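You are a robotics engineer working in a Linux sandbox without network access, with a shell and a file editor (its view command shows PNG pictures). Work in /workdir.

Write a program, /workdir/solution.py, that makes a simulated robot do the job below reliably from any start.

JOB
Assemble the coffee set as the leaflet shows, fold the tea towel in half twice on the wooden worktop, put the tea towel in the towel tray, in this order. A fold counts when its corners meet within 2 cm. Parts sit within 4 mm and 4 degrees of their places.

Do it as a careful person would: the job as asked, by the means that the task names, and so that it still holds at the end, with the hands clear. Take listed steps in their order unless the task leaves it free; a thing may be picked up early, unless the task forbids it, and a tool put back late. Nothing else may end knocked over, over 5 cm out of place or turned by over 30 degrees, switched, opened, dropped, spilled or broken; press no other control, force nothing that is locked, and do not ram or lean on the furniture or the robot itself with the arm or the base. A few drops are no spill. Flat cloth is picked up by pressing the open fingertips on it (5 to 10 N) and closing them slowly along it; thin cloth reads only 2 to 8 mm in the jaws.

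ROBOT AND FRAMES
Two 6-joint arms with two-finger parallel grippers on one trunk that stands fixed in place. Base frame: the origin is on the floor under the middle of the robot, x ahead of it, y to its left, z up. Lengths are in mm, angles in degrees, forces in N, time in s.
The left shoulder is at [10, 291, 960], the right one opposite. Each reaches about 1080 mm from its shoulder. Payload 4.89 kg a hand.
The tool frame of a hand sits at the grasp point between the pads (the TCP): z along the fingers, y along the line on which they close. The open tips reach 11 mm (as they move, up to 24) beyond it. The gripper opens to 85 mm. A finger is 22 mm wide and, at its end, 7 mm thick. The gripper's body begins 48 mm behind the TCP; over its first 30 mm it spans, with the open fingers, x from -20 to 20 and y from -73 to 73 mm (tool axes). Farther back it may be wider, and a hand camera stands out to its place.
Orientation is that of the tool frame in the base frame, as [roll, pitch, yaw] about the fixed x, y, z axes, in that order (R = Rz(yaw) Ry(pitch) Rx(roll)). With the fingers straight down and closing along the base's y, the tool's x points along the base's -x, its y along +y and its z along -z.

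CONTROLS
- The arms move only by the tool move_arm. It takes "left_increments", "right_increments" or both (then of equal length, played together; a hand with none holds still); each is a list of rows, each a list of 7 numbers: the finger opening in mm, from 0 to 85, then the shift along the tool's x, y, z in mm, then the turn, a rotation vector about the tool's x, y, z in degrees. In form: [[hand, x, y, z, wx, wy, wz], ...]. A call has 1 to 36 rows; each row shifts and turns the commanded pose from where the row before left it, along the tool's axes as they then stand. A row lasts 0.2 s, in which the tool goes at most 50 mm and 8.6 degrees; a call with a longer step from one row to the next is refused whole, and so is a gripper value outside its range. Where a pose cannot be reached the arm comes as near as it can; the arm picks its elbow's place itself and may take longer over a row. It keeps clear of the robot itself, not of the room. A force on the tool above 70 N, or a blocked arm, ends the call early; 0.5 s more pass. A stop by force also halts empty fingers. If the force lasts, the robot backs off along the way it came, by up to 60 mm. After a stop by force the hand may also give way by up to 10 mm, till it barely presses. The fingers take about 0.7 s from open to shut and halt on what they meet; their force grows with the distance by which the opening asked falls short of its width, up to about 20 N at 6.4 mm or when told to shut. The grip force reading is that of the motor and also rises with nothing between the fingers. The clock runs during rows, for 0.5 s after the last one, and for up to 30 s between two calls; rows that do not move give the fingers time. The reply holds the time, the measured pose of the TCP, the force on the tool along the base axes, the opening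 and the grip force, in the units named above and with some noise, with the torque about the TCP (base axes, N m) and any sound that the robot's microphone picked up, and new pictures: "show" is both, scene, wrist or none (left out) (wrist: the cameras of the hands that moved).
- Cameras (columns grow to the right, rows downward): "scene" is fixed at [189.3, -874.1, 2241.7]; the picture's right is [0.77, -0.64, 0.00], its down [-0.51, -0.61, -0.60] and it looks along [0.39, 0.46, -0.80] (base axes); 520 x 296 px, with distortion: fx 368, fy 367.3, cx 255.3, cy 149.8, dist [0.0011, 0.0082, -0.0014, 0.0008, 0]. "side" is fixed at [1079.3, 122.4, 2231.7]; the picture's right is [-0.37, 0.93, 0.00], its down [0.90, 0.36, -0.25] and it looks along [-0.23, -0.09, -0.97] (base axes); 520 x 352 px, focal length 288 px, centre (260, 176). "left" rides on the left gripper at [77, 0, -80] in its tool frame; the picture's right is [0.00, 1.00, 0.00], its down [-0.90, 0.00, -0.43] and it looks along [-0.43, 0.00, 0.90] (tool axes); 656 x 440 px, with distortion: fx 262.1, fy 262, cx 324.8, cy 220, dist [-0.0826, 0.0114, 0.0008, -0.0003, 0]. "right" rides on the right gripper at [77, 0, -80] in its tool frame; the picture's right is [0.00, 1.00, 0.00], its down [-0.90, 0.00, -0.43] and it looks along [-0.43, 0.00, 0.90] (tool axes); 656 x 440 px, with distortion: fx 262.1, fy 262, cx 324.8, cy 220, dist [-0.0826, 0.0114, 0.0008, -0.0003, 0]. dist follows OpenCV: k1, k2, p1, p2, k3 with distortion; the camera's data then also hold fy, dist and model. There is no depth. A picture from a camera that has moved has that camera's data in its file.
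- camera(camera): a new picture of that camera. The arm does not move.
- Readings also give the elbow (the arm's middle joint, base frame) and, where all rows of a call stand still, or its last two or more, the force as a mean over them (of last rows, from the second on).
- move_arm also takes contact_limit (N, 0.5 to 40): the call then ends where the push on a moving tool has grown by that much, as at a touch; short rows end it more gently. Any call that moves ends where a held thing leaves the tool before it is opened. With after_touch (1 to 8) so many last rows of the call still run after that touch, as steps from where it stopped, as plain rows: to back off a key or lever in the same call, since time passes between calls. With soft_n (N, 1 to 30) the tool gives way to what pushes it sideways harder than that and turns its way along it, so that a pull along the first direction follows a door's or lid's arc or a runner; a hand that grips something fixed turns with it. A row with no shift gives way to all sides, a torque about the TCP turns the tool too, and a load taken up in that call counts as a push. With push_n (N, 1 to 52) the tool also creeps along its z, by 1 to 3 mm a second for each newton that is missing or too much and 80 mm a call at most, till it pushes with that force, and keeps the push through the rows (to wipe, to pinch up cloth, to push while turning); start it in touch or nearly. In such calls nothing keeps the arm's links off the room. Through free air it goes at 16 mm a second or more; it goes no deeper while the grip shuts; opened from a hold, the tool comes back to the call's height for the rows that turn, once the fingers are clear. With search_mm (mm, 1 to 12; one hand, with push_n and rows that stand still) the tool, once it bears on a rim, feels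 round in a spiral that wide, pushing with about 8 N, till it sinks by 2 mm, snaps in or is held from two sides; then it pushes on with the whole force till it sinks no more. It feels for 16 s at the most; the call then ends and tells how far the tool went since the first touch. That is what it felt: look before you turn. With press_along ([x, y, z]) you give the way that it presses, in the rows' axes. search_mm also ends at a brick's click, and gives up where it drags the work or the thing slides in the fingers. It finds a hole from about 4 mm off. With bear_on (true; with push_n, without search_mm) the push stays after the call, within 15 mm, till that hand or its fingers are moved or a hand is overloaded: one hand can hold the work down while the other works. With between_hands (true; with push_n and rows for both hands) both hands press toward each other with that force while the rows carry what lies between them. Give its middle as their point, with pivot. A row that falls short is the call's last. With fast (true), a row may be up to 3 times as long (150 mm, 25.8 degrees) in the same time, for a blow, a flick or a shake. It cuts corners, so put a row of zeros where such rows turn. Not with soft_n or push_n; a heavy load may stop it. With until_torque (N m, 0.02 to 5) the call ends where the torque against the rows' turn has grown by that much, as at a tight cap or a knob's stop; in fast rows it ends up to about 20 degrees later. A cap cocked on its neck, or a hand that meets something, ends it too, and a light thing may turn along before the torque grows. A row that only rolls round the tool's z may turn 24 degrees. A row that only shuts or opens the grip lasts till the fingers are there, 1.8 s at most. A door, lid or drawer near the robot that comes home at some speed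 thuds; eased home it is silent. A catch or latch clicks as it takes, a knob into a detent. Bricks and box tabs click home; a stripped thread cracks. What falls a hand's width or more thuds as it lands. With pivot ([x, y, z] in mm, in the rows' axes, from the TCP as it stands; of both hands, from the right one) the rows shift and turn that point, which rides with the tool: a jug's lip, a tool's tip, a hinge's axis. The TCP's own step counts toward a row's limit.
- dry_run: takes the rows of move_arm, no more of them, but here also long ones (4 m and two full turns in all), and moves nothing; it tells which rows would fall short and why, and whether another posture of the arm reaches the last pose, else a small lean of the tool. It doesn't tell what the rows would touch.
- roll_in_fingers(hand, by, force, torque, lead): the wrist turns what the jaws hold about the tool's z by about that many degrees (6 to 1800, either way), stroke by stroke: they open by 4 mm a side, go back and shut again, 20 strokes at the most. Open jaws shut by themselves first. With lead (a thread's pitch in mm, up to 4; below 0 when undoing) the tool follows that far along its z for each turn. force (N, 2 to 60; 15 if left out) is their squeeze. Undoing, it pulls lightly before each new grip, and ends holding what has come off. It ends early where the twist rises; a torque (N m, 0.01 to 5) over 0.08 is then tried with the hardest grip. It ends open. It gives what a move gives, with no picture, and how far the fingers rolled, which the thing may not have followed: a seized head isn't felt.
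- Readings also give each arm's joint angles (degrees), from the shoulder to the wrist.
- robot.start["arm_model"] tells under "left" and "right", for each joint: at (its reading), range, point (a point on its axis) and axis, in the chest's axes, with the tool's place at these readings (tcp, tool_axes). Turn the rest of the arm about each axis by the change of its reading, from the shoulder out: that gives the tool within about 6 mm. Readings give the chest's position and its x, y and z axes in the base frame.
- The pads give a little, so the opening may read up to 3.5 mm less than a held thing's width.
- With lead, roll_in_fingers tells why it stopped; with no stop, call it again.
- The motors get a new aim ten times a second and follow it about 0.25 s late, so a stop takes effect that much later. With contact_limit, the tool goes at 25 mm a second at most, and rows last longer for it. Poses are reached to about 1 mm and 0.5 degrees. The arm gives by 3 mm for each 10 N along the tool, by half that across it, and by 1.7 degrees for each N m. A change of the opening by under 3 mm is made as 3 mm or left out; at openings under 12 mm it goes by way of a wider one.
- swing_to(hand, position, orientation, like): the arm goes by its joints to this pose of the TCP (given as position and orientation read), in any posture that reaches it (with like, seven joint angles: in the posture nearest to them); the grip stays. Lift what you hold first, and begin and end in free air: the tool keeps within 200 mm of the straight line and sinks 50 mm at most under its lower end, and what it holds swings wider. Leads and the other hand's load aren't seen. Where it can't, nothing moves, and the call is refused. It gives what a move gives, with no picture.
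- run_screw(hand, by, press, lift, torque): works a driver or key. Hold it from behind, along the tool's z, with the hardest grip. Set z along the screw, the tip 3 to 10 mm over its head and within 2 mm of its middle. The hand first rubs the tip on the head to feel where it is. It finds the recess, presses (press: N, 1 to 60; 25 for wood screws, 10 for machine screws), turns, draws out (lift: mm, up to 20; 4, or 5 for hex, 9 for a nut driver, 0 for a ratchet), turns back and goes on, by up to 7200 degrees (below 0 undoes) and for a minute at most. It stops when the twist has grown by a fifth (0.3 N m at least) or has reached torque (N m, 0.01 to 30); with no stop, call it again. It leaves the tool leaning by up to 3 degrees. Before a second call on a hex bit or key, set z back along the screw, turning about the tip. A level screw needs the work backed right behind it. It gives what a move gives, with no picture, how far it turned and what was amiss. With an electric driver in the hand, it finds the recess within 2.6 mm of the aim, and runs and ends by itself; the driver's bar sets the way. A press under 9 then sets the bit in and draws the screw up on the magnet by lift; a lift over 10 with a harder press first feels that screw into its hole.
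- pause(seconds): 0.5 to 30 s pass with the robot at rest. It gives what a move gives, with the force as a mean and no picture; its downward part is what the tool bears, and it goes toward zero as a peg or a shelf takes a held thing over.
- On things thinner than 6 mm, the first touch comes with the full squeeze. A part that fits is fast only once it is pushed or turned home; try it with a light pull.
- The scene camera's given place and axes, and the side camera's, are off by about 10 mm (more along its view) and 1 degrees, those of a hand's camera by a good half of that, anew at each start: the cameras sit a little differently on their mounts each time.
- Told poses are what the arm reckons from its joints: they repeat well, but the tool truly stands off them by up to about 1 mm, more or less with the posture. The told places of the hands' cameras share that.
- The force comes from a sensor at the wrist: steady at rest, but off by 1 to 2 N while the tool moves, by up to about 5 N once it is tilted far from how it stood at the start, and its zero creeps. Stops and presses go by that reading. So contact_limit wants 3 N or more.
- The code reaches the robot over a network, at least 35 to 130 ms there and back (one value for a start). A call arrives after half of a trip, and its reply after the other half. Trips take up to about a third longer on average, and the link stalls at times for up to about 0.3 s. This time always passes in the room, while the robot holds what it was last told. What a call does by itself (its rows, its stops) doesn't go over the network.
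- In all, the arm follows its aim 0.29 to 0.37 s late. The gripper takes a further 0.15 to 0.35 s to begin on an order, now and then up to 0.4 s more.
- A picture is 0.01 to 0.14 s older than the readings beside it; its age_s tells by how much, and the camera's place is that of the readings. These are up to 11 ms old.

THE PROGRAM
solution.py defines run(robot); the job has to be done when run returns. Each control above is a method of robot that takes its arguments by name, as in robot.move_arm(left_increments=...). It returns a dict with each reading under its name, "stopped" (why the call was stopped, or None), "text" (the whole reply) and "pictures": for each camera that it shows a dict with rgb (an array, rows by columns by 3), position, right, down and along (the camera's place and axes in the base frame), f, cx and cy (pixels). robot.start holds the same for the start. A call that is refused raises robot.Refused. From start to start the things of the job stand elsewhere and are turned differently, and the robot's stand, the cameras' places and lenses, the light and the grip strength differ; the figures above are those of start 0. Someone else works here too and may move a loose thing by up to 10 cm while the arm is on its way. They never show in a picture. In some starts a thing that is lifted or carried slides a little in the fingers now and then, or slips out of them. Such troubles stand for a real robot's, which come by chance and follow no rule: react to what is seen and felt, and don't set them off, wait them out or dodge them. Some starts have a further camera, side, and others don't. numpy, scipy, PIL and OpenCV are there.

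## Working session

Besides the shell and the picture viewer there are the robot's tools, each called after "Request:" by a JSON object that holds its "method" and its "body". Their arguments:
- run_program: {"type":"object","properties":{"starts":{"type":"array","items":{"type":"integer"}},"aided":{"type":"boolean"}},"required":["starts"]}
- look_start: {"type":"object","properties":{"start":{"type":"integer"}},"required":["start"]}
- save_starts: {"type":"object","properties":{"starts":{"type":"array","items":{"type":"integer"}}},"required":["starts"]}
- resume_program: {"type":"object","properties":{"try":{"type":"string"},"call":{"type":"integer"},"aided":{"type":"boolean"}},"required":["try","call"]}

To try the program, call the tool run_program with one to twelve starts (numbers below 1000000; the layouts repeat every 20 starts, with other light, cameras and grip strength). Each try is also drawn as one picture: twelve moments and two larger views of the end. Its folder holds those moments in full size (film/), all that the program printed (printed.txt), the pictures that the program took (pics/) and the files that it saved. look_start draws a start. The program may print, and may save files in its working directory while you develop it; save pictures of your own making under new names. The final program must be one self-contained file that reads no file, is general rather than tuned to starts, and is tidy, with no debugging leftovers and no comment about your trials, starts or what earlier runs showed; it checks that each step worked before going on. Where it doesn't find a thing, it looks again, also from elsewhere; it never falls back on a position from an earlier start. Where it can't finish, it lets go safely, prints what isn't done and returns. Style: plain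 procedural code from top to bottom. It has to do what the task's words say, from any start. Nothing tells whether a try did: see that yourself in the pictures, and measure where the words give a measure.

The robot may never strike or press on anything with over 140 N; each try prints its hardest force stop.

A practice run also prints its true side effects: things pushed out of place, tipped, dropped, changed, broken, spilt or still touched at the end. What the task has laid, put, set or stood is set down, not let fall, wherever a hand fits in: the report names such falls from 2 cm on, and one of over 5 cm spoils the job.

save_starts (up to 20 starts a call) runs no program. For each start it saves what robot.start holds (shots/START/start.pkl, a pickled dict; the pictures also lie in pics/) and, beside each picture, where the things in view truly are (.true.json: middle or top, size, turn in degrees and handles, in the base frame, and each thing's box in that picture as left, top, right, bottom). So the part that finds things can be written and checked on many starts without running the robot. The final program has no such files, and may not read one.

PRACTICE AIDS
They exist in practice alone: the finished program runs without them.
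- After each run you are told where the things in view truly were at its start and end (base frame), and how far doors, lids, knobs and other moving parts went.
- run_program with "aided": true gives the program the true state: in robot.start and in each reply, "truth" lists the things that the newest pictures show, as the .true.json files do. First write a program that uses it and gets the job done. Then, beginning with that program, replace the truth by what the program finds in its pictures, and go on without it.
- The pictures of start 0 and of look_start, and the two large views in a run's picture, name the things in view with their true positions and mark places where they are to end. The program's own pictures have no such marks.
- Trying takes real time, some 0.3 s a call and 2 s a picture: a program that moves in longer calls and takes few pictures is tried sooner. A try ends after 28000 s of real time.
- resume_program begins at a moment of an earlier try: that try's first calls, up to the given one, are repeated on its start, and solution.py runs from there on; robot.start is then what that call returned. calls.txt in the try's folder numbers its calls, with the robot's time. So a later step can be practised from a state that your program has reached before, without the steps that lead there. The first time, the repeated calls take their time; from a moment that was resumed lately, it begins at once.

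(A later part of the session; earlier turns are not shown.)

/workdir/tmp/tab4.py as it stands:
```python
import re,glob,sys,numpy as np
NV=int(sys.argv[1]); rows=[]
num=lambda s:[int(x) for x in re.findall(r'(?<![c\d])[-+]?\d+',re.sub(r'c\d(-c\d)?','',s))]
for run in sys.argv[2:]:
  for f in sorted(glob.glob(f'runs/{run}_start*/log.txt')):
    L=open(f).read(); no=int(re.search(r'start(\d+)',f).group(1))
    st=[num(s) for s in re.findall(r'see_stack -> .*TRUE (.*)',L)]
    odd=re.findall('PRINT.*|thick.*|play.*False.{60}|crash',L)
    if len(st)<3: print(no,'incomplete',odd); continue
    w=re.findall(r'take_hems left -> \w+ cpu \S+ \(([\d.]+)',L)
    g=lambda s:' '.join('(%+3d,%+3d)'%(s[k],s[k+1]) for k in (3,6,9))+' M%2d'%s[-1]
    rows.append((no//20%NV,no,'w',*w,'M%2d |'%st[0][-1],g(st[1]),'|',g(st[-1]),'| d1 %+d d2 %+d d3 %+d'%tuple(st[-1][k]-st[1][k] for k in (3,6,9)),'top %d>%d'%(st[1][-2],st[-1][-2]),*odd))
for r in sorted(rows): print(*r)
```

Request:
{"method": "run_program", "body": {"starts": [2220,2222,2226,2235,2240,2242,2246,2255,2260,2262,2266,2275], "aided": true}}

```text
start 2220: the program ran to its end; ended at 202 s after 60 calls; force stops 0; side effects: none; picture: runs/067_start2220/film.png
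truly, at the start (base frame, mm): serving board middle [790.0, -372.0, 916.0], turned -84.0 degrees; tasting glass middle [705.0, -215.0, 945.0], turned 51.0 degrees; filter saucer middle [912.0, -424.0, 919.0], turned -157.0 degrees; filter chamber middle [664.0, -522.0, 936.0], turned 176.0 degrees; filter press middle [765.0, -549.0, 930.0], turned -149.0 degrees; filter lid middle [666.0, -414.0, 923.0], turned 2.0 degrees; milk pot middle [814.0, -162.0, 932.0], turned -63.0 degrees; tea towel middle [883.0, 91.0, 911.0], its own corners [[720.0, -110.0, 911.0], [1021.0, -120.0, 911.0], [1039.0, 283.0, 911.0], [738.0, 292.0, 911.0]], 100% lying open; wooden worktop top [890.0, -9.0, 910.0], turned -90.0 degrees; towel tray top [823.0, 460.0, 914.0], turned -91.0 degrees
truly, at the end (base frame, mm): serving board middle [790.0, -372.0, 916.0], turned -84.0 degrees; tasting glass middle [705.0, -215.0, 945.0], turned 51.0 degrees; filter saucer middle [912.0, -424.0, 919.0], turned -157.0 degrees; filter chamber middle [664.0, -522.0, 936.0], turned 176.0 degrees; filter press middle [765.0, -549.0, 930.0], turned -149.0 degrees; filter lid middle [666.0, -414.0, 923.0], turned 2.0 degrees; milk pot middle [814.0, -162.0, 932.0], turned -63.0 degrees; tea towel middle [825.0, 459.0, 919.0], its own corners [[730.0, 537.0, 915.0], [736.0, 533.0, 925.0], [730.0, 536.0, 927.0], [737.0, 536.0, 931.0]], 26% lying open; wooden worktop top [890.0, -9.0, 910.0], turned -90.0 degrees; towel tray top [823.0, 460.0, 914.0], turned -91.0 degrees
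truly, parts that move: second sink unit drawer slides from 0 (shut) to 475 (open) mm: 0 at the start, 0 to 0 on the way, 0 at the end; top sink unit drawer slides from 0 (shut) to 475 (open) mm: 0 at the start, 0 to 0 on the way, 0 at the end; third sink unit drawer slides from 0 (shut) to 475 (open) mm: 0 at the start, 0 to 0 on the way, 0 at the end; tap lever turns from 0 (shut) to 40 (open) degrees: 0 at the start, 0 to 0 on the way, 0 at the end; tap spout turns from 0 (shut) to 60 (open) degrees: 0 at the start, 0 to 0 on the way, 0 at the end

start 2222: the program ran to its end; ended at 204 s after 63 calls; force stops 0; side effects: none; picture: runs/067_start2222/film.png
truly, at the start (base frame, mm): serving board middle [737.0, -395.0, 916.0], turned -85.0 degrees; tasting glass middle [905.0, -456.0, 945.0], turned 89.0 degrees; filter saucer middle [837.0, -570.0, 919.0], turned -160.0 degrees; filter chamber middle [891.0, -311.0, 936.0], turned -90.0 degrees; filter press middle [638.0, -535.0, 930.0], turned -180.0 degrees; filter lid middle [624.0, -246.0, 923.0], turned 11.0 degrees; milk pot middle [862.0, -215.0, 932.0], turned -155.0 degrees; tea towel middle [817.0, 44.0, 911.0], its own corners [[659.0, -161.0, 911.0], [961.0, -163.0, 911.0], [968.0, 240.0, 911.0], [667.0, 241.0, 911.0]], 100% lying open; wooden worktop top [890.0, -59.0, 910.0], turned -90.0 degrees; towel tray top [803.0, 401.0, 914.0], turned -89.0 degrees
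truly, at the end (base frame, mm): serving board middle [737.0, -395.0, 916.0], turned -85.0 degrees; tasting glass middle [905.0, -456.0, 945.0], turned 89.0 degrees; filter saucer middle [837.0, -570.0, 919.0], turned -160.0 degrees; filter chamber middle [891.0, -311.0, 936.0], turned -90.0 degrees; filter press middle [638.0, -535.0, 930.0], turned -180.0 degrees; filter lid middle [624.0, -246.0, 923.0], turned 11.0 degrees; milk pot middle [862.0, -215.0, 932.0], turned -155.0 degrees; tea towel middle [796.0, 400.0, 919.0], its own corners [[694.0, 463.0, 915.0], [701.0, 465.0, 923.0], [686.0, 462.0, 915.0], [697.0, 464.0, 930.0]], 27% lying open; wooden worktop top [890.0, -59.0, 910.0], turned -90.0 degrees; towel tray top [803.0, 401.0, 914.0], turned -89.0 degrees; towel tray middle [803.0, 401.0, 925.0], turned -89.0 degrees
truly, parts that move: top sink unit drawer slides from 0 (shut) to 475 (open) mm: 0 at the start, 0 to 0 on the way, 0 at the end; tap spout turns from 0 (shut) to 60 (open) degrees: 0 at the start, 0 to 0 on the way, 0 at the end; second sink unit drawer slides from 0 (shut) to 475 (open) mm: 0 at the start, 0 to 0 on the way, 0 at the end; third sink unit drawer slides from 0 (shut) to 475 (open) mm: 0 at the start, 0 to 0 on the way, 0 at the end

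start 2226: the program ran to its end; ended at 202 s after 61 calls; force stops 0; side effects: none; picture: runs/067_start2226/film.png
truly, at the start (base frame, mm): serving board middle [795.0, -364.0, 916.0], turned -99.0 degrees; tasting glass middle [906.0, -289.0, 945.0], turned -164.0 degrees; filter saucer middle [816.0, -512.0, 919.0], turned 9.0 degrees; filter chamber middle [808.0, -159.0, 936.0], turned 131.0 degrees; filter press middle [692.0, -501.0, 931.0], turned 27.0 degrees; filter lid middle [898.0, -374.0, 923.0], turned -174.0 degrees; milk pot middle [658.0, -427.0, 932.0], turned -5.0 degrees; tea towel middle [870.0, 101.0, 911.0], its own corners [[712.0, -104.0, 911.0], [1013.0, -107.0, 911.0], [1022.0, 296.0, 911.0], [721.0, 298.0, 911.0]], 100% lying open; wooden worktop top [890.0, -9.0, 910.0], turned -90.0 degrees; towel tray top [762.0, 459.0, 914.0], turned -91.0 degrees
truly, at the end (base frame, mm): serving board middle [795.0, -364.0, 916.0], turned -99.0 degrees; tasting glass middle [906.0, -289.0, 945.0], turned -164.0 degrees; filter saucer middle [816.0, -512.0, 919.0], turned 9.0 degrees; filter chamber middle [808.0, -159.0, 936.0], turned 131.0 degrees; filter press middle [692.0, -501.0, 931.0], turned 27.0 degrees; filter lid middle [898.0, -374.0, 923.0], turned -174.0 degrees; milk pot middle [658.0, -427.0, 932.0], turned -5.0 degrees; tea towel middle [773.0, 468.0, 918.0], its own corners [[661.0, 525.0, 915.0], [669.0, 517.0, 927.0], [667.0, 529.0, 926.0], [680.0, 532.0, 929.0]], 27% lying open; wooden worktop top [890.0, -9.0, 910.0], turned -90.0 degrees; towel tray top [762.0, 459.0, 914.0], turned -91.0 degrees; towel tray middle [762.0, 459.0, 925.0], turned -91.0 degrees
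truly, parts that move: top sink unit drawer slides from 0 (shut) to 475 (open) mm: 0 at the start, 0 to 0 on the way, 0 at the end; second sink unit drawer slides from 0 (shut) to 475 (open) mm: 0 at the start, 0 to 0 on the way, 0 at the end; third sink unit drawer slides from 0 (shut) to 475 (open) mm: 0 at the start, 0 to 0 on the way, 0 at the end; tap spout turns from 0 (shut) to 60 (open) degrees: 0 at the start, 0 to 0 on the way, 0 at the end

start 2235: the program ran to its end; ended at 203 s after 62 calls; force stops 0; side effects: none; picture: runs/067_start2235/film.png
truly, at the start (base frame, mm): serving board middle [884.0, -240.0, 916.0], turned 105.0 degrees; tasting glass middle [661.0, -336.0, 945.0], turned 40.0 degrees; filter saucer middle [879.0, -547.0, 919.0], turned -64.0 degrees; filter chamber middle [902.0, -427.0, 936.0], turned -100.0 degrees; filter press middle [779.0, -416.0, 930.0], turned -161.0 degrees; filter lid middle [757.0, -214.0, 923.0], turned 54.0 degrees; milk pot middle [671.0, -425.0, 932.0], turned 17.0 degrees; tea towel middle [870.0, 101.0, 911.0], its own corners [[712.0, -104.0, 911.0], [1013.0, -107.0, 911.0], [1022.0, 296.0, 911.0], [721.0, 298.0, 911.0]], 100% lying open; wooden worktop top [890.0, -9.0, 910.0], turned -90.0 degrees; towel tray top [777.0, 450.0, 914.0], turned -93.0 degrees
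truly, at the end (base frame, mm): serving board middle [884.0, -240.0, 916.0], turned 105.0 degrees; tasting glass middle [661.0, -336.0, 945.0], turned 40.0 degrees; filter saucer middle [879.0, -547.0, 919.0], turned -64.0 degrees; filter chamber middle [902.0, -427.0, 936.0], turned -100.0 degrees; filter press middle [779.0, -416.0, 930.0], turned -161.0 degrees; filter lid middle [757.0, -214.0, 923.0], turned 54.0 degrees; milk pot middle [671.0, -425.0, 932.0], turned 17.0 degrees; tea towel middle [778.0, 453.0, 919.0], its own corners [[675.0, 526.0, 915.0], [681.0, 519.0, 927.0], [683.0, 525.0, 928.0], [690.0, 524.0, 933.0]], 26% lying open; wooden worktop top [890.0, -9.0, 910.0], turned -90.0 degrees; towel tray top [777.0, 450.0, 914.0], turned -93.0 degrees; towel tray middle [777.0, 450.0, 925.0], turned -93.0 degrees
truly, parts that move: top sink unit drawer slides from 0 (shut) to 475 (open) mm: 0 at the start, 0 to 0 on the way, 0 at the end; second sink unit drawer slides from 0 (shut) to 475 (open) mm: 0 at the start, 0 to 0 on the way, 0 at the end; third sink unit drawer slides from 0 (shut) to 475 (open) mm: 0 at the start, 0 to 0 on the way, 0 at the end; tap spout turns from 0 (shut) to 60 (open) degrees: 0 at the start, 0 to 0 on the way, 0 at the end

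start 2240: the program ran to its end; ended at 200 s after 62 calls; force stops 0; side effects: none; picture: runs/067_start2240/film.png
truly, at the start (base frame, mm): serving board middle [790.0, -372.0, 916.0], turned -84.0 degrees; tasting glass middle [705.0, -215.0, 945.0], turned 51.0 degrees; filter saucer middle [912.0, -424.0, 919.0], turned -157.0 degrees; filter chamber middle [664.0, -522.0, 936.0], turned 176.0 degrees; filter press middle [765.0, -549.0, 930.0], turned -149.0 degrees; filter lid middle [666.0, -414.0, 923.0], turned 2.0 degrees; milk pot middle [814.0, -162.0, 932.0], turned -63.0 degrees; tea towel middle [883.0, 91.0, 911.0], its own corners [[720.0, -110.0, 911.0], [1021.0, -120.0, 911.0], [1039.0, 283.0, 911.0], [738.0, 292.0, 911.0]], 100% lying open; wooden worktop top [890.0, -9.0, 910.0], turned -90.0 degrees; towel tray top [823.0, 460.0, 914.0], turned -91.0 degrees
truly, at the end (base frame, mm): serving board middle [790.0, -372.0, 916.0], turned -84.0 degrees; tasting glass middle [705.0, -215.0, 945.0], turned 51.0 degrees; filter saucer middle [912.0, -424.0, 919.0], turned -157.0 degrees; filter chamber middle [664.0, -522.0, 936.0], turned 176.0 degrees; filter press middle [765.0, -549.0, 930.0], turned -149.0 degrees; filter lid middle [666.0, -414.0, 923.0], turned 2.0 degrees; milk pot middle [814.0, -162.0, 932.0], turned -63.0 degrees; tea towel middle [826.0, 459.0, 919.0], its own corners [[729.0, 537.0, 915.0], [733.0, 531.0, 925.0], [734.0, 534.0, 926.0], [733.0, 529.0, 929.0]], 26% lying open; wooden worktop top [890.0, -9.0, 910.0], turned -90.0 degrees; towel tray top [823.0, 460.0, 914.0], turned -91.0 degrees
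truly, parts that move: top sink unit drawer slides from 0 (shut) to 475 (open) mm: 0 at the start, 0 to 0 on the way, 0 at the end; second sink unit drawer slides from 0 (shut) to 475 (open) mm: 0 at the start, 0 to 0 on the way, 0 at the end; third sink unit drawer slides from 0 (shut) to 475 (open) mm: 0 at the start, 0 to 0 on the way, 0 at the end; tap lever turns from 0 (shut) to 40 (open) degrees: 0 at the start, 0 to 0 on the way, 0 at the end; tap spout turns from 0 (shut) to 60 (open) degrees: 0 at the start, 0 to 0 on the way, 0 at the end

start 2242: the program ran to its end; ended at 198 s after 60 calls; force stops 0; side effects: none; picture: runs/067_start2242/film.png
truly, at the start (base frame, mm): serving board middle [737.0, -395.0, 916.0], turned -85.0 degrees; tasting glass middle [905.0, -456.0, 945.0], turned 89.0 degrees; filter saucer middle [837.0, -570.0, 919.0], turned -160.0 degrees; filter chamber middle [891.0, -311.0, 936.0], turned -90.0 degrees; filter press middle [638.0, -535.0, 930.0], turned -180.0 degrees; filter lid middle [624.0, -246.0, 923.0], turned 11.0 degrees; milk pot middle [862.0, -215.0, 932.0], turned -155.0 degrees; tea towel middle [817.0, 44.0, 911.0], its own corners [[659.0, -161.0, 911.0], [961.0, -163.0, 911.0], [968.0, 240.0, 911.0], [667.0, 241.0, 911.0]], 100% lying open; wooden worktop top [890.0, -59.0, 910.0], turned -90.0 degrees; towel tray top [803.0, 401.0, 914.0], turned -89.0 degrees
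truly, at the end (base frame, mm): serving board middle [737.0, -395.0, 916.0], turned -85.0 degrees; tasting glass middle [905.0, -456.0, 945.0], turned 89.0 degrees; filter saucer middle [837.0, -570.0, 919.0], turned -160.0 degrees; filter chamber middle [891.0, -311.0, 936.0], turned -90.0 degrees; filter press middle [638.0, -535.0, 930.0], turned -180.0 degrees; filter lid middle [624.0, -246.0, 923.0], turned 11.0 degrees; milk pot middle [862.0, -215.0, 932.0], turned -155.0 degrees; tea towel middle [800.0, 400.0, 919.0], its own corners [[694.0, 459.0, 915.0], [699.0, 457.0, 925.0], [702.0, 469.0, 925.0], [707.0, 471.0, 932.0]], 26% lying open; wooden worktop top [890.0, -59.0, 910.0], turned -90.0 degrees; towel tray top [803.0, 401.0, 914.0], turned -89.0 degrees; towel tray middle [803.0, 401.0, 925.0], turned -89.0 degrees
truly, parts that move: top sink unit drawer slides from 0 (shut) to 475 (open) mm: 0 at the start, 0 to 0 on the way, 0 at the end; tap spout turns from 0 (shut) to 60 (open) degrees: 0 at the start, 0 to 0 on the way, 0 at the end; second sink unit drawer slides from 0 (shut) to 475 (open) mm: 0 at the start, 0 to 0 on the way, 0 at the end; third sink unit drawer slides from 0 (shut) to 475 (open) mm: 0 at the start, 0 to 0 on the way, 0 at the end

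start 2246: the program ran to its end; ended at 195 s after 60 calls; force stops 0; side effects: none; picture: runs/067_start2246/film.png
truly, at the start (base frame, mm): serving board middle [795.0, -364.0, 916.0], turned -99.0 degrees; tasting glass middle [906.0, -289.0, 945.0], turned -164.0 degrees; filter saucer middle [816.0, -512.0, 919.0], turned 9.0 degrees; filter chamber middle [808.0, -159.0, 936.0], turned 131.0 degrees; filter press middle [692.0, -501.0, 931.0], turned 27.0 degrees; filter lid middle [898.0, -374.0, 923.0], turned -174.0 degrees; milk pot middle [658.0, -427.0, 932.0], turned -5.0 degrees; tea towel middle [870.0, 101.0, 911.0], its own corners [[712.0, -104.0, 911.0], [1013.0, -107.0, 911.0], [1022.0, 296.0, 911.0], [721.0, 298.0, 911.0]], 100% lying open; wooden worktop top [890.0, -9.0, 910.0], turned -90.0 degrees; towel tray top [762.0, 459.0, 914.0], turned -91.0 degrees
truly, at the end (base frame, mm): serving board middle [795.0, -364.0, 916.0], turned -99.0 degrees; tasting glass middle [906.0, -289.0, 945.0], turned -164.0 degrees; filter saucer middle [816.0, -512.0, 919.0], turned 9.0 degrees; filter chamber middle [808.0, -159.0, 936.0], turned 131.0 degrees; filter press middle [692.0, -501.0, 931.0], turned 27.0 degrees; filter lid middle [898.0, -374.0, 923.0], turned -174.0 degrees; milk pot middle [658.0, -427.0, 932.0], turned -5.0 degrees; tea towel middle [768.0, 464.0, 919.0], its own corners [[660.0, 526.0, 915.0], [668.0, 518.0, 928.0], [665.0, 530.0, 925.0], [674.0, 532.0, 929.0]], 27% lying open; wooden worktop top [890.0, -9.0, 910.0], turned -90.0 degrees; towel tray top [762.0, 459.0, 914.0], turned -91.0 degrees; towel tray middle [762.0, 459.0, 925.0], turned -91.0 degrees
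truly, parts that move: top sink unit drawer slides from 0 (shut) to 475 (open) mm: 0 at the start, 0 to 0 on the way, 0 at the end; second sink unit drawer slides from 0 (shut) to 475 (open) mm: 0 at the start, 0 to 0 on the way, 0 at the end; third sink unit drawer slides from 0 (shut) to 475 (open) mm: 0 at the start, 0 to 0 on the way, 0 at the end; tap spout turns from 0 (shut) to 60 (open) degrees: 0 at the start, 0 to 0 on the way, 0 at the end

start 2255: the program ran to its end; ended at 244 s after 78 calls; force stops 0; side effects: none; picture: runs/067_start2255/film.png
truly, at the start (base frame, mm): serving board middle [884.0, -240.0, 916.0], turned 105.0 degrees; tasting glass middle [661.0, -336.0, 945.0], turned 40.0 degrees; filter saucer middle [879.0, -547.0, 919.0], turned -64.0 degrees; filter chamber middle [902.0, -427.0, 936.0], turned -100.0 degrees; filter press middle [779.0, -416.0, 930.0], turned -161.0 degrees; filter lid middle [757.0, -214.0, 923.0], turned 54.0 degrees; milk pot middle [671.0, -425.0, 932.0], turned 17.0 degrees; tea towel middle [870.0, 101.0, 911.0], its own corners [[712.0, -104.0, 911.0], [1013.0, -107.0, 911.0], [1022.0, 296.0, 911.0], [721.0, 298.0, 911.0]], 100% lying open; wooden worktop top [890.0, -9.0, 910.0], turned -90.0 degrees; towel tray top [777.0, 450.0, 914.0], turned -93.0 degrees
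truly, at the end (base frame, mm): serving board middle [884.0, -240.0, 916.0], turned 105.0 degrees; tasting glass middle [661.0, -336.0, 945.0], turned 40.0 degrees; filter saucer middle [879.0, -547.0, 919.0], turned -64.0 degrees; filter chamber middle [902.0, -427.0, 936.0], turned -100.0 degrees; filter press middle [779.0, -416.0, 930.0], turned -161.0 degrees; filter lid middle [757.0, -214.0, 923.0], turned 54.0 degrees; milk pot middle [671.0, -425.0, 932.0], turned 17.0 degrees; tea towel middle [771.0, 447.0, 919.0], its own corners [[681.0, 525.0, 915.0], [685.0, 519.0, 922.0], [681.0, 529.0, 915.0], [684.0, 532.0, 928.0]], 27% lying open; wooden worktop top [890.0, -9.0, 910.0], turned -90.0 degrees; towel tray top [777.0, 450.0, 914.0], turned -93.0 degrees; towel tray middle [777.0, 450.0, 925.0], turned -93.0 degrees
truly, parts that move: top sink unit drawer slides from 0 (shut) to 475 (open) mm: 0 at the start, 0 to 0 on the way, 0 at the end; second sink unit drawer slides from 0 (shut) to 475 (open) mm: 0 at the start, 0 to 0 on the way, 0 at the end; third sink unit drawer slides from 0 (shut) to 475 (open) mm: 0 at the start, 0 to 0 on the way, 0 at the end; tap spout turns from 0 (shut) to 60 (open) degrees: 0 at the start, 0 to 0 on the way, 0 at the end

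start 2260: the program ran to its end; ended at 216 s after 62 calls; force stops 0; side effects: none; picture: runs/067_start2260/film.png
truly, at the start (base frame, mm): serving board middle [790.0, -372.0, 916.0], turned -84.0 degrees; tasting glass middle [705.0, -215.0, 945.0], turned 51.0 degrees; filter saucer middle [912.0, -424.0, 919.0], turned -157.0 degrees; filter chamber middle [664.0, -522.0, 936.0], turned 176.0 degrees; filter press middle [765.0, -549.0, 930.0], turned -149.0 degrees; filter lid middle [666.0, -414.0, 923.0], turned 2.0 degrees; milk pot middle [814.0, -162.0, 932.0], turned -63.0 degrees; tea towel middle [883.0, 91.0, 911.0], its own corners [[720.0, -110.0, 911.0], [1021.0, -120.0, 911.0], [1039.0, 283.0, 911.0], [738.0, 292.0, 911.0]], 100% lying open; wooden worktop top [890.0, -9.0, 910.0], turned -90.0 degrees; towel tray top [823.0, 460.0, 914.0], turned -91.0 degrees
truly, at the end (base frame, mm): serving board middle [790.0, -372.0, 916.0], turned -84.0 degrees; tasting glass middle [705.0, -215.0, 945.0], turned 51.0 degrees; filter saucer middle [912.0, -424.0, 919.0], turned -157.0 degrees; filter chamber middle [664.0, -522.0, 936.0], turned 176.0 degrees; filter press middle [765.0, -549.0, 930.0], turned -149.0 degrees; filter lid middle [666.0, -414.0, 923.0], turned 2.0 degrees; milk pot middle [814.0, -162.0, 932.0], turned -63.0 degrees; tea towel middle [829.0, 463.0, 918.0], its own corners [[724.0, 530.0, 915.0], [728.0, 528.0, 927.0], [728.0, 527.0, 928.0], [738.0, 533.0, 931.0]], 26% lying open; wooden worktop top [890.0, -9.0, 910.0], turned -90.0 degrees; towel tray top [823.0, 460.0, 914.0], turned -91.0 degrees
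truly, parts that move: top sink unit drawer slides from 0 (shut) to 475 (open) mm: 0 at the start, 0 to 0 on the way, 0 at the end; second sink unit drawer slides from 0 (shut) to 475 (open) mm: 0 at the start, 0 to 0 on the way, 0 at the end; third sink unit drawer slides from 0 (shut) to 475 (open) mm: 0 at the start, 0 to 0 on the way, 0 at the end; tap spout turns from 0 (shut) to 60 (open) degrees: 0 at the start, 0 to 0 on the way, 0 at the end

start 2262: the program ran to its end; ended at 207 s after 63 calls; force stops 0; side effects: none; picture: runs/067_start2262/film.png
truly, at the start (base frame, mm): serving board middle [737.0, -395.0, 916.0], turned -85.0 degrees; tasting glass middle [905.0, -456.0, 945.0], turned 89.0 degrees; filter saucer middle [837.0, -570.0, 919.0], turned -160.0 degrees; filter chamber middle [891.0, -311.0, 936.0], turned -90.0 degrees; filter press middle [638.0, -535.0, 930.0], turned -180.0 degrees; filter lid middle [624.0, -246.0, 923.0], turned 11.0 degrees; milk pot middle [862.0, -215.0, 932.0], turned -155.0 degrees; tea towel middle [817.0, 44.0, 911.0], its own corners [[659.0, -161.0, 911.0], [961.0, -163.0, 911.0], [968.0, 240.0, 911.0], [667.0, 241.0, 911.0]], 100% lying open; wooden worktop top [890.0, -59.0, 910.0], turned -90.0 degrees; towel tray top [803.0, 401.0, 914.0], turned -89.0 degrees
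truly, at the end (base frame, mm): serving board middle [737.0, -395.0, 916.0], turned -85.0 degrees; tasting glass middle [905.0, -456.0, 945.0], turned 89.0 degrees; filter saucer middle [837.0, -570.0, 919.0], turned -160.0 degrees; filter chamber middle [891.0, -311.0, 936.0], turned -90.0 degrees; filter press middle [638.0, -535.0, 930.0], turned -180.0 degrees; filter lid middle [624.0, -246.0, 923.0], turned 11.0 degrees; milk pot middle [862.0, -215.0, 932.0], turned -155.0 degrees; tea towel middle [807.0, 404.0, 922.0], its own corners [[713.0, 472.0, 915.0], [715.0, 467.0, 926.0], [708.0, 467.0, 927.0], [718.0, 469.0, 932.0]], 25% lying open; wooden worktop top [890.0, -59.0, 910.0], turned -90.0 degrees; towel tray top [803.0, 401.0, 914.0], turned -89.0 degrees; towel tray middle [803.0, 401.0, 925.0], turned -89.0 degrees
truly, parts that move: top sink unit drawer slides from 0 (shut) to 475 (open) mm: 0 at the start, 0 to 0 on the way, 0 at the end; tap spout turns from 0 (shut) to 60 (open) degrees: 0 at the start, 0 to 0 on the way, 0 at the end; second sink unit drawer slides from 0 (shut) to 475 (open) mm: 0 at the start, 0 to 0 on the way, 0 at the end; third sink unit drawer slides from 0 (shut) to 475 (open) mm: 0 at the start, 0 to 0 on the way, 0 at the end

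start 2266: the program ran to its end; ended at 296 s after 106 calls; force stops 0; side effects: none; picture: runs/067_start2266/film.png
truly, at the start (base frame, mm): serving board middle [795.0, -364.0, 916.0], turned -99.0 degrees; tasting glass middle [906.0, -289.0, 945.0], turned -164.0 degrees; filter saucer middle [816.0, -512.0, 919.0], turned 9.0 degrees; filter chamber middle [808.0, -159.0, 936.0], turned 131.0 degrees; filter press middle [692.0, -501.0, 931.0], turned 27.0 degrees; filter lid middle [898.0, -374.0, 923.0], turned -174.0 degrees; milk pot middle [658.0, -427.0, 932.0], turned -5.0 degrees; tea towel middle [870.0, 101.0, 911.0], its own corners [[712.0, -104.0, 911.0], [1013.0, -107.0, 911.0], [1022.0, 296.0, 911.0], [721.0, 298.0, 911.0]], 100% lying open; wooden worktop top [890.0, -9.0, 910.0], turned -90.0 degrees; towel tray top [762.0, 459.0, 914.0], turned -91.0 degrees
truly, at the end (base frame, mm): serving board middle [795.0, -364.0, 916.0], turned -99.0 degrees; tasting glass middle [906.0, -289.0, 945.0], turned -164.0 degrees; filter saucer middle [816.0, -512.0, 919.0], turned 9.0 degrees; filter chamber middle [808.0, -159.0, 936.0], turned 131.0 degrees; filter press middle [692.0, -501.0, 931.0], turned 27.0 degrees; filter lid middle [898.0, -374.0, 923.0], turned -174.0 degrees; milk pot middle [658.0, -427.0, 932.0], turned -5.0 degrees; tea towel middle [627.0, 14.0, 908.0], its own corners [[573.0, 85.0, 863.0], [559.0, 79.0, 868.0], [559.0, 86.0, 868.0], [556.0, 86.0, 875.0]], 22% lying open; wooden worktop top [890.0, -9.0, 910.0], turned -90.0 degrees; towel tray top [762.0, 459.0, 914.0], turned -91.0 degrees; towel tray middle [762.0, 459.0, 925.0], turned -91.0 degrees
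truly, parts that move: top sink unit drawer slides from 0 (shut) to 475 (open) mm: 0 at the start, 0 to 0 on the way, 0 at the end; second sink unit drawer slides from 0 (shut) to 475 (open) mm: 0 at the start, 0 to 0 on the way, 0 at the end; third sink unit drawer slides from 0 (shut) to 475 (open) mm: 0 at the start, 0 to 0 on the way, 0 at the end

start 2275: the program ran to its end; ended at 214 s after 65 calls; force stops 0; side effects: none; picture: runs/067_start2275/film.png
truly, at the start (base frame, mm): serving board middle [884.0, -240.0, 916.0], turned 105.0 degrees; tasting glass middle [661.0, -336.0, 945.0], turned 40.0 degrees; filter saucer middle [879.0, -547.0, 919.0], turned -64.0 degrees; filter chamber middle [902.0, -427.0, 936.0], turned -100.0 degrees; filter press middle [779.0, -416.0, 930.0], turned -161.0 degrees; filter lid middle [757.0, -214.0, 923.0], turned 54.0 degrees; milk pot middle [671.0, -425.0, 932.0], turned 17.0 degrees; tea towel middle [870.0, 101.0, 911.0], its own corners [[712.0, -104.0, 911.0], [1013.0, -107.0, 911.0], [1022.0, 296.0, 911.0], [721.0, 298.0, 911.0]], 100% lying open; wooden worktop top [890.0, -9.0, 910.0], turned -90.0 degrees; towel tray top [777.0, 450.0, 914.0], turned -93.0 degrees
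truly, at the end (base frame, mm): serving board middle [884.0, -240.0, 916.0], turned 105.0 degrees; tasting glass middle [661.0, -336.0, 945.0], turned 40.0 degrees; filter saucer middle [879.0, -547.0, 919.0], turned -64.0 degrees; filter chamber middle [902.0, -427.0, 936.0], turned -100.0 degrees; filter press middle [779.0, -416.0, 930.0], turned -161.0 degrees; filter lid middle [757.0, -214.0, 923.0], turned 54.0 degrees; milk pot middle [671.0, -425.0, 932.0], turned 17.0 degrees; tea towel middle [791.0, 393.0, 922.0], its own corners [[709.0, 298.0, 912.0], [722.0, 282.0, 919.0], [685.0, 528.0, 915.0], [688.0, 529.0, 920.0]], 37% lying open; wooden worktop top [890.0, -9.0, 910.0], turned -90.0 degrees; towel tray top [777.0, 450.0, 914.0], turned -93.0 degrees; towel tray middle [777.0, 450.0, 925.0], turned -93.0 degrees
truly, parts that move: top sink unit drawer slides from 0 (shut) to 475 (open) mm: 0 at the start, 0 to 0 on the way, 0 at the end; second sink unit drawer slides from 0 (shut) to 475 (open) mm: 0 at the start, 0 to 0 on the way, 0 at the end; third sink unit drawer slides from 0 (shut) to 475 (open) mm: 0 at the start, 0 to 0 on the way, 0 at the end; tap spout turns from 0 (shut) to 60 (open) degrees: 0 at the start, 0 to 0 on the way, 0 at the end
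```

```bash
cd /workdir && ls runs | tail -15 && python3 tmp/tab4.py 3 067; cat tmp/var.py
```

```text
066_start2202
066_start2206
066_start2215
067_start2220
067_start2222
067_start2226
067_start2235
067_start2240
067_start2242
067_start2246
067_start2255
067_start2260
067_start2262
067_start2266
067_start2275
2275 incomplete ["thick ['left'] 4.4", 'PRINT Not done: put the tea towel in the tray (the tea towel was not found folded twice).']
0 2220 w 3.6 M 8 | ( +2, -5) ( -4, -1) ( -5, -6) M 8 | ( +6, -4) ( +0, -1) ( +7, -1) M 7 | d1 +4 d2 +4 d3 +12 top 22>24
0 2222 w 3.6 M 8 | ( +3, -1) ( +0, +1) ( -4, -6) M 9 | ( +7, +2) ( -8, -1) ( +3, +1) M15 | d1 +4 d2 -8 d3 +7 top 25>27 thick ['right'] 7.2 thick ['right'] 7.2 thick ['right'] 6.8 thick ['right'] 6.8
0 2226 w 3.5 M14 | ( +6, -6) ( +5, +7) ( +9, +5) M13 | ( +8, -8) ( +6, +4) (+19, +7) M20 | d1 +2 d2 +1 d3 +10 top 21>23
0 2235 w 4.0 M 7 | ( +4, -8) ( +2, -1) ( +5, -5) M 9 | ( +6, -7) ( +8, -1) (+15, -2) M15 | d1 +2 d2 +6 d3 +10 top 24>26
1 2240 w 3.6 M 9 | ( +2, -8) ( -3, -5) ( -4,-12) M13 | ( +4, -6) ( +5, -3) ( +4, -8) M 9 | d1 +2 d2 +8 d3 +8 top 20>25
1 2242 w 4.1 M11 | ( +4, -6) ( +5, +5) ( +3, +2) M11 | ( +5, -2) ( +8,+10) (+13,+12) M18 | d1 +1 d2 +3 d3 +10 top 22>22 thick ['left'] 4.1
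1 2246 w 4.1 M21 | ( +9,-13) ( +5, +7) ( +8, +3) M20 | ( +8, -8) ( +5, +4) (+14, +6) M15 | d1 -1 d2 +0 d3 +6 top 23>24 thick ['left'] 4.1
1 2255 w 2.8 3.5 M16 | ( +3, -2) ( -9, +8) ( -5, +6) M16 | ( +4, -6) ( +0, +4) ( +3, +7) M13 | d1 +1 d2 +9 d3 +8 top 19>23
2 2260 w 3.5 M11 | ( +7, -7) ( +6, -3) (+11, -1) M11 | ( +4, -2) ( +4, -3) (+14, +3) M14 | d1 -3 d2 -2 d3 +3 top 20>23
2 2262 w 3.9 M 9 | ( +3, -7) ( +1, -6) (+10, -4) M11 | ( +2, -5) ( -5, -5) ( +5, -3) M10 | d1 -1 d2 -6 d3 -5 top 23>33 thick ['right'] 6.2 thick ['right'] 6.2 thick ['right'] 6.2 thick ['right'] 6.2
2 2266 w 3.2 2.8 2.8 0.0 M 8 | ( +2, -8) ( +1, +0) ( +4, -3) M 8 | (-12, -6) (-11, +2) (-12, -1) M13 | d1 -14 d2 -12 d3 -16 top 20>19 play carry  False None ('left', '[586.2 276.7 920.1  34.3  -0.4  89.9]', 'to' PRINT Not done: put the tea towel in the tray (the tea towel could not be laid in the tray).
def assemble(): pass
V = start_no()//20 % 3
WAY_UP = [((-2, 3, 75), (-3, 25, 68), (10, 80, 48)), ((-2, 3, 62), (-3, 25, 58), (10, 80, 45)), ((-2, 4, 50), (-2, 25, 48), (10, 80, 40))][V] + WAY_UP[3:]
```

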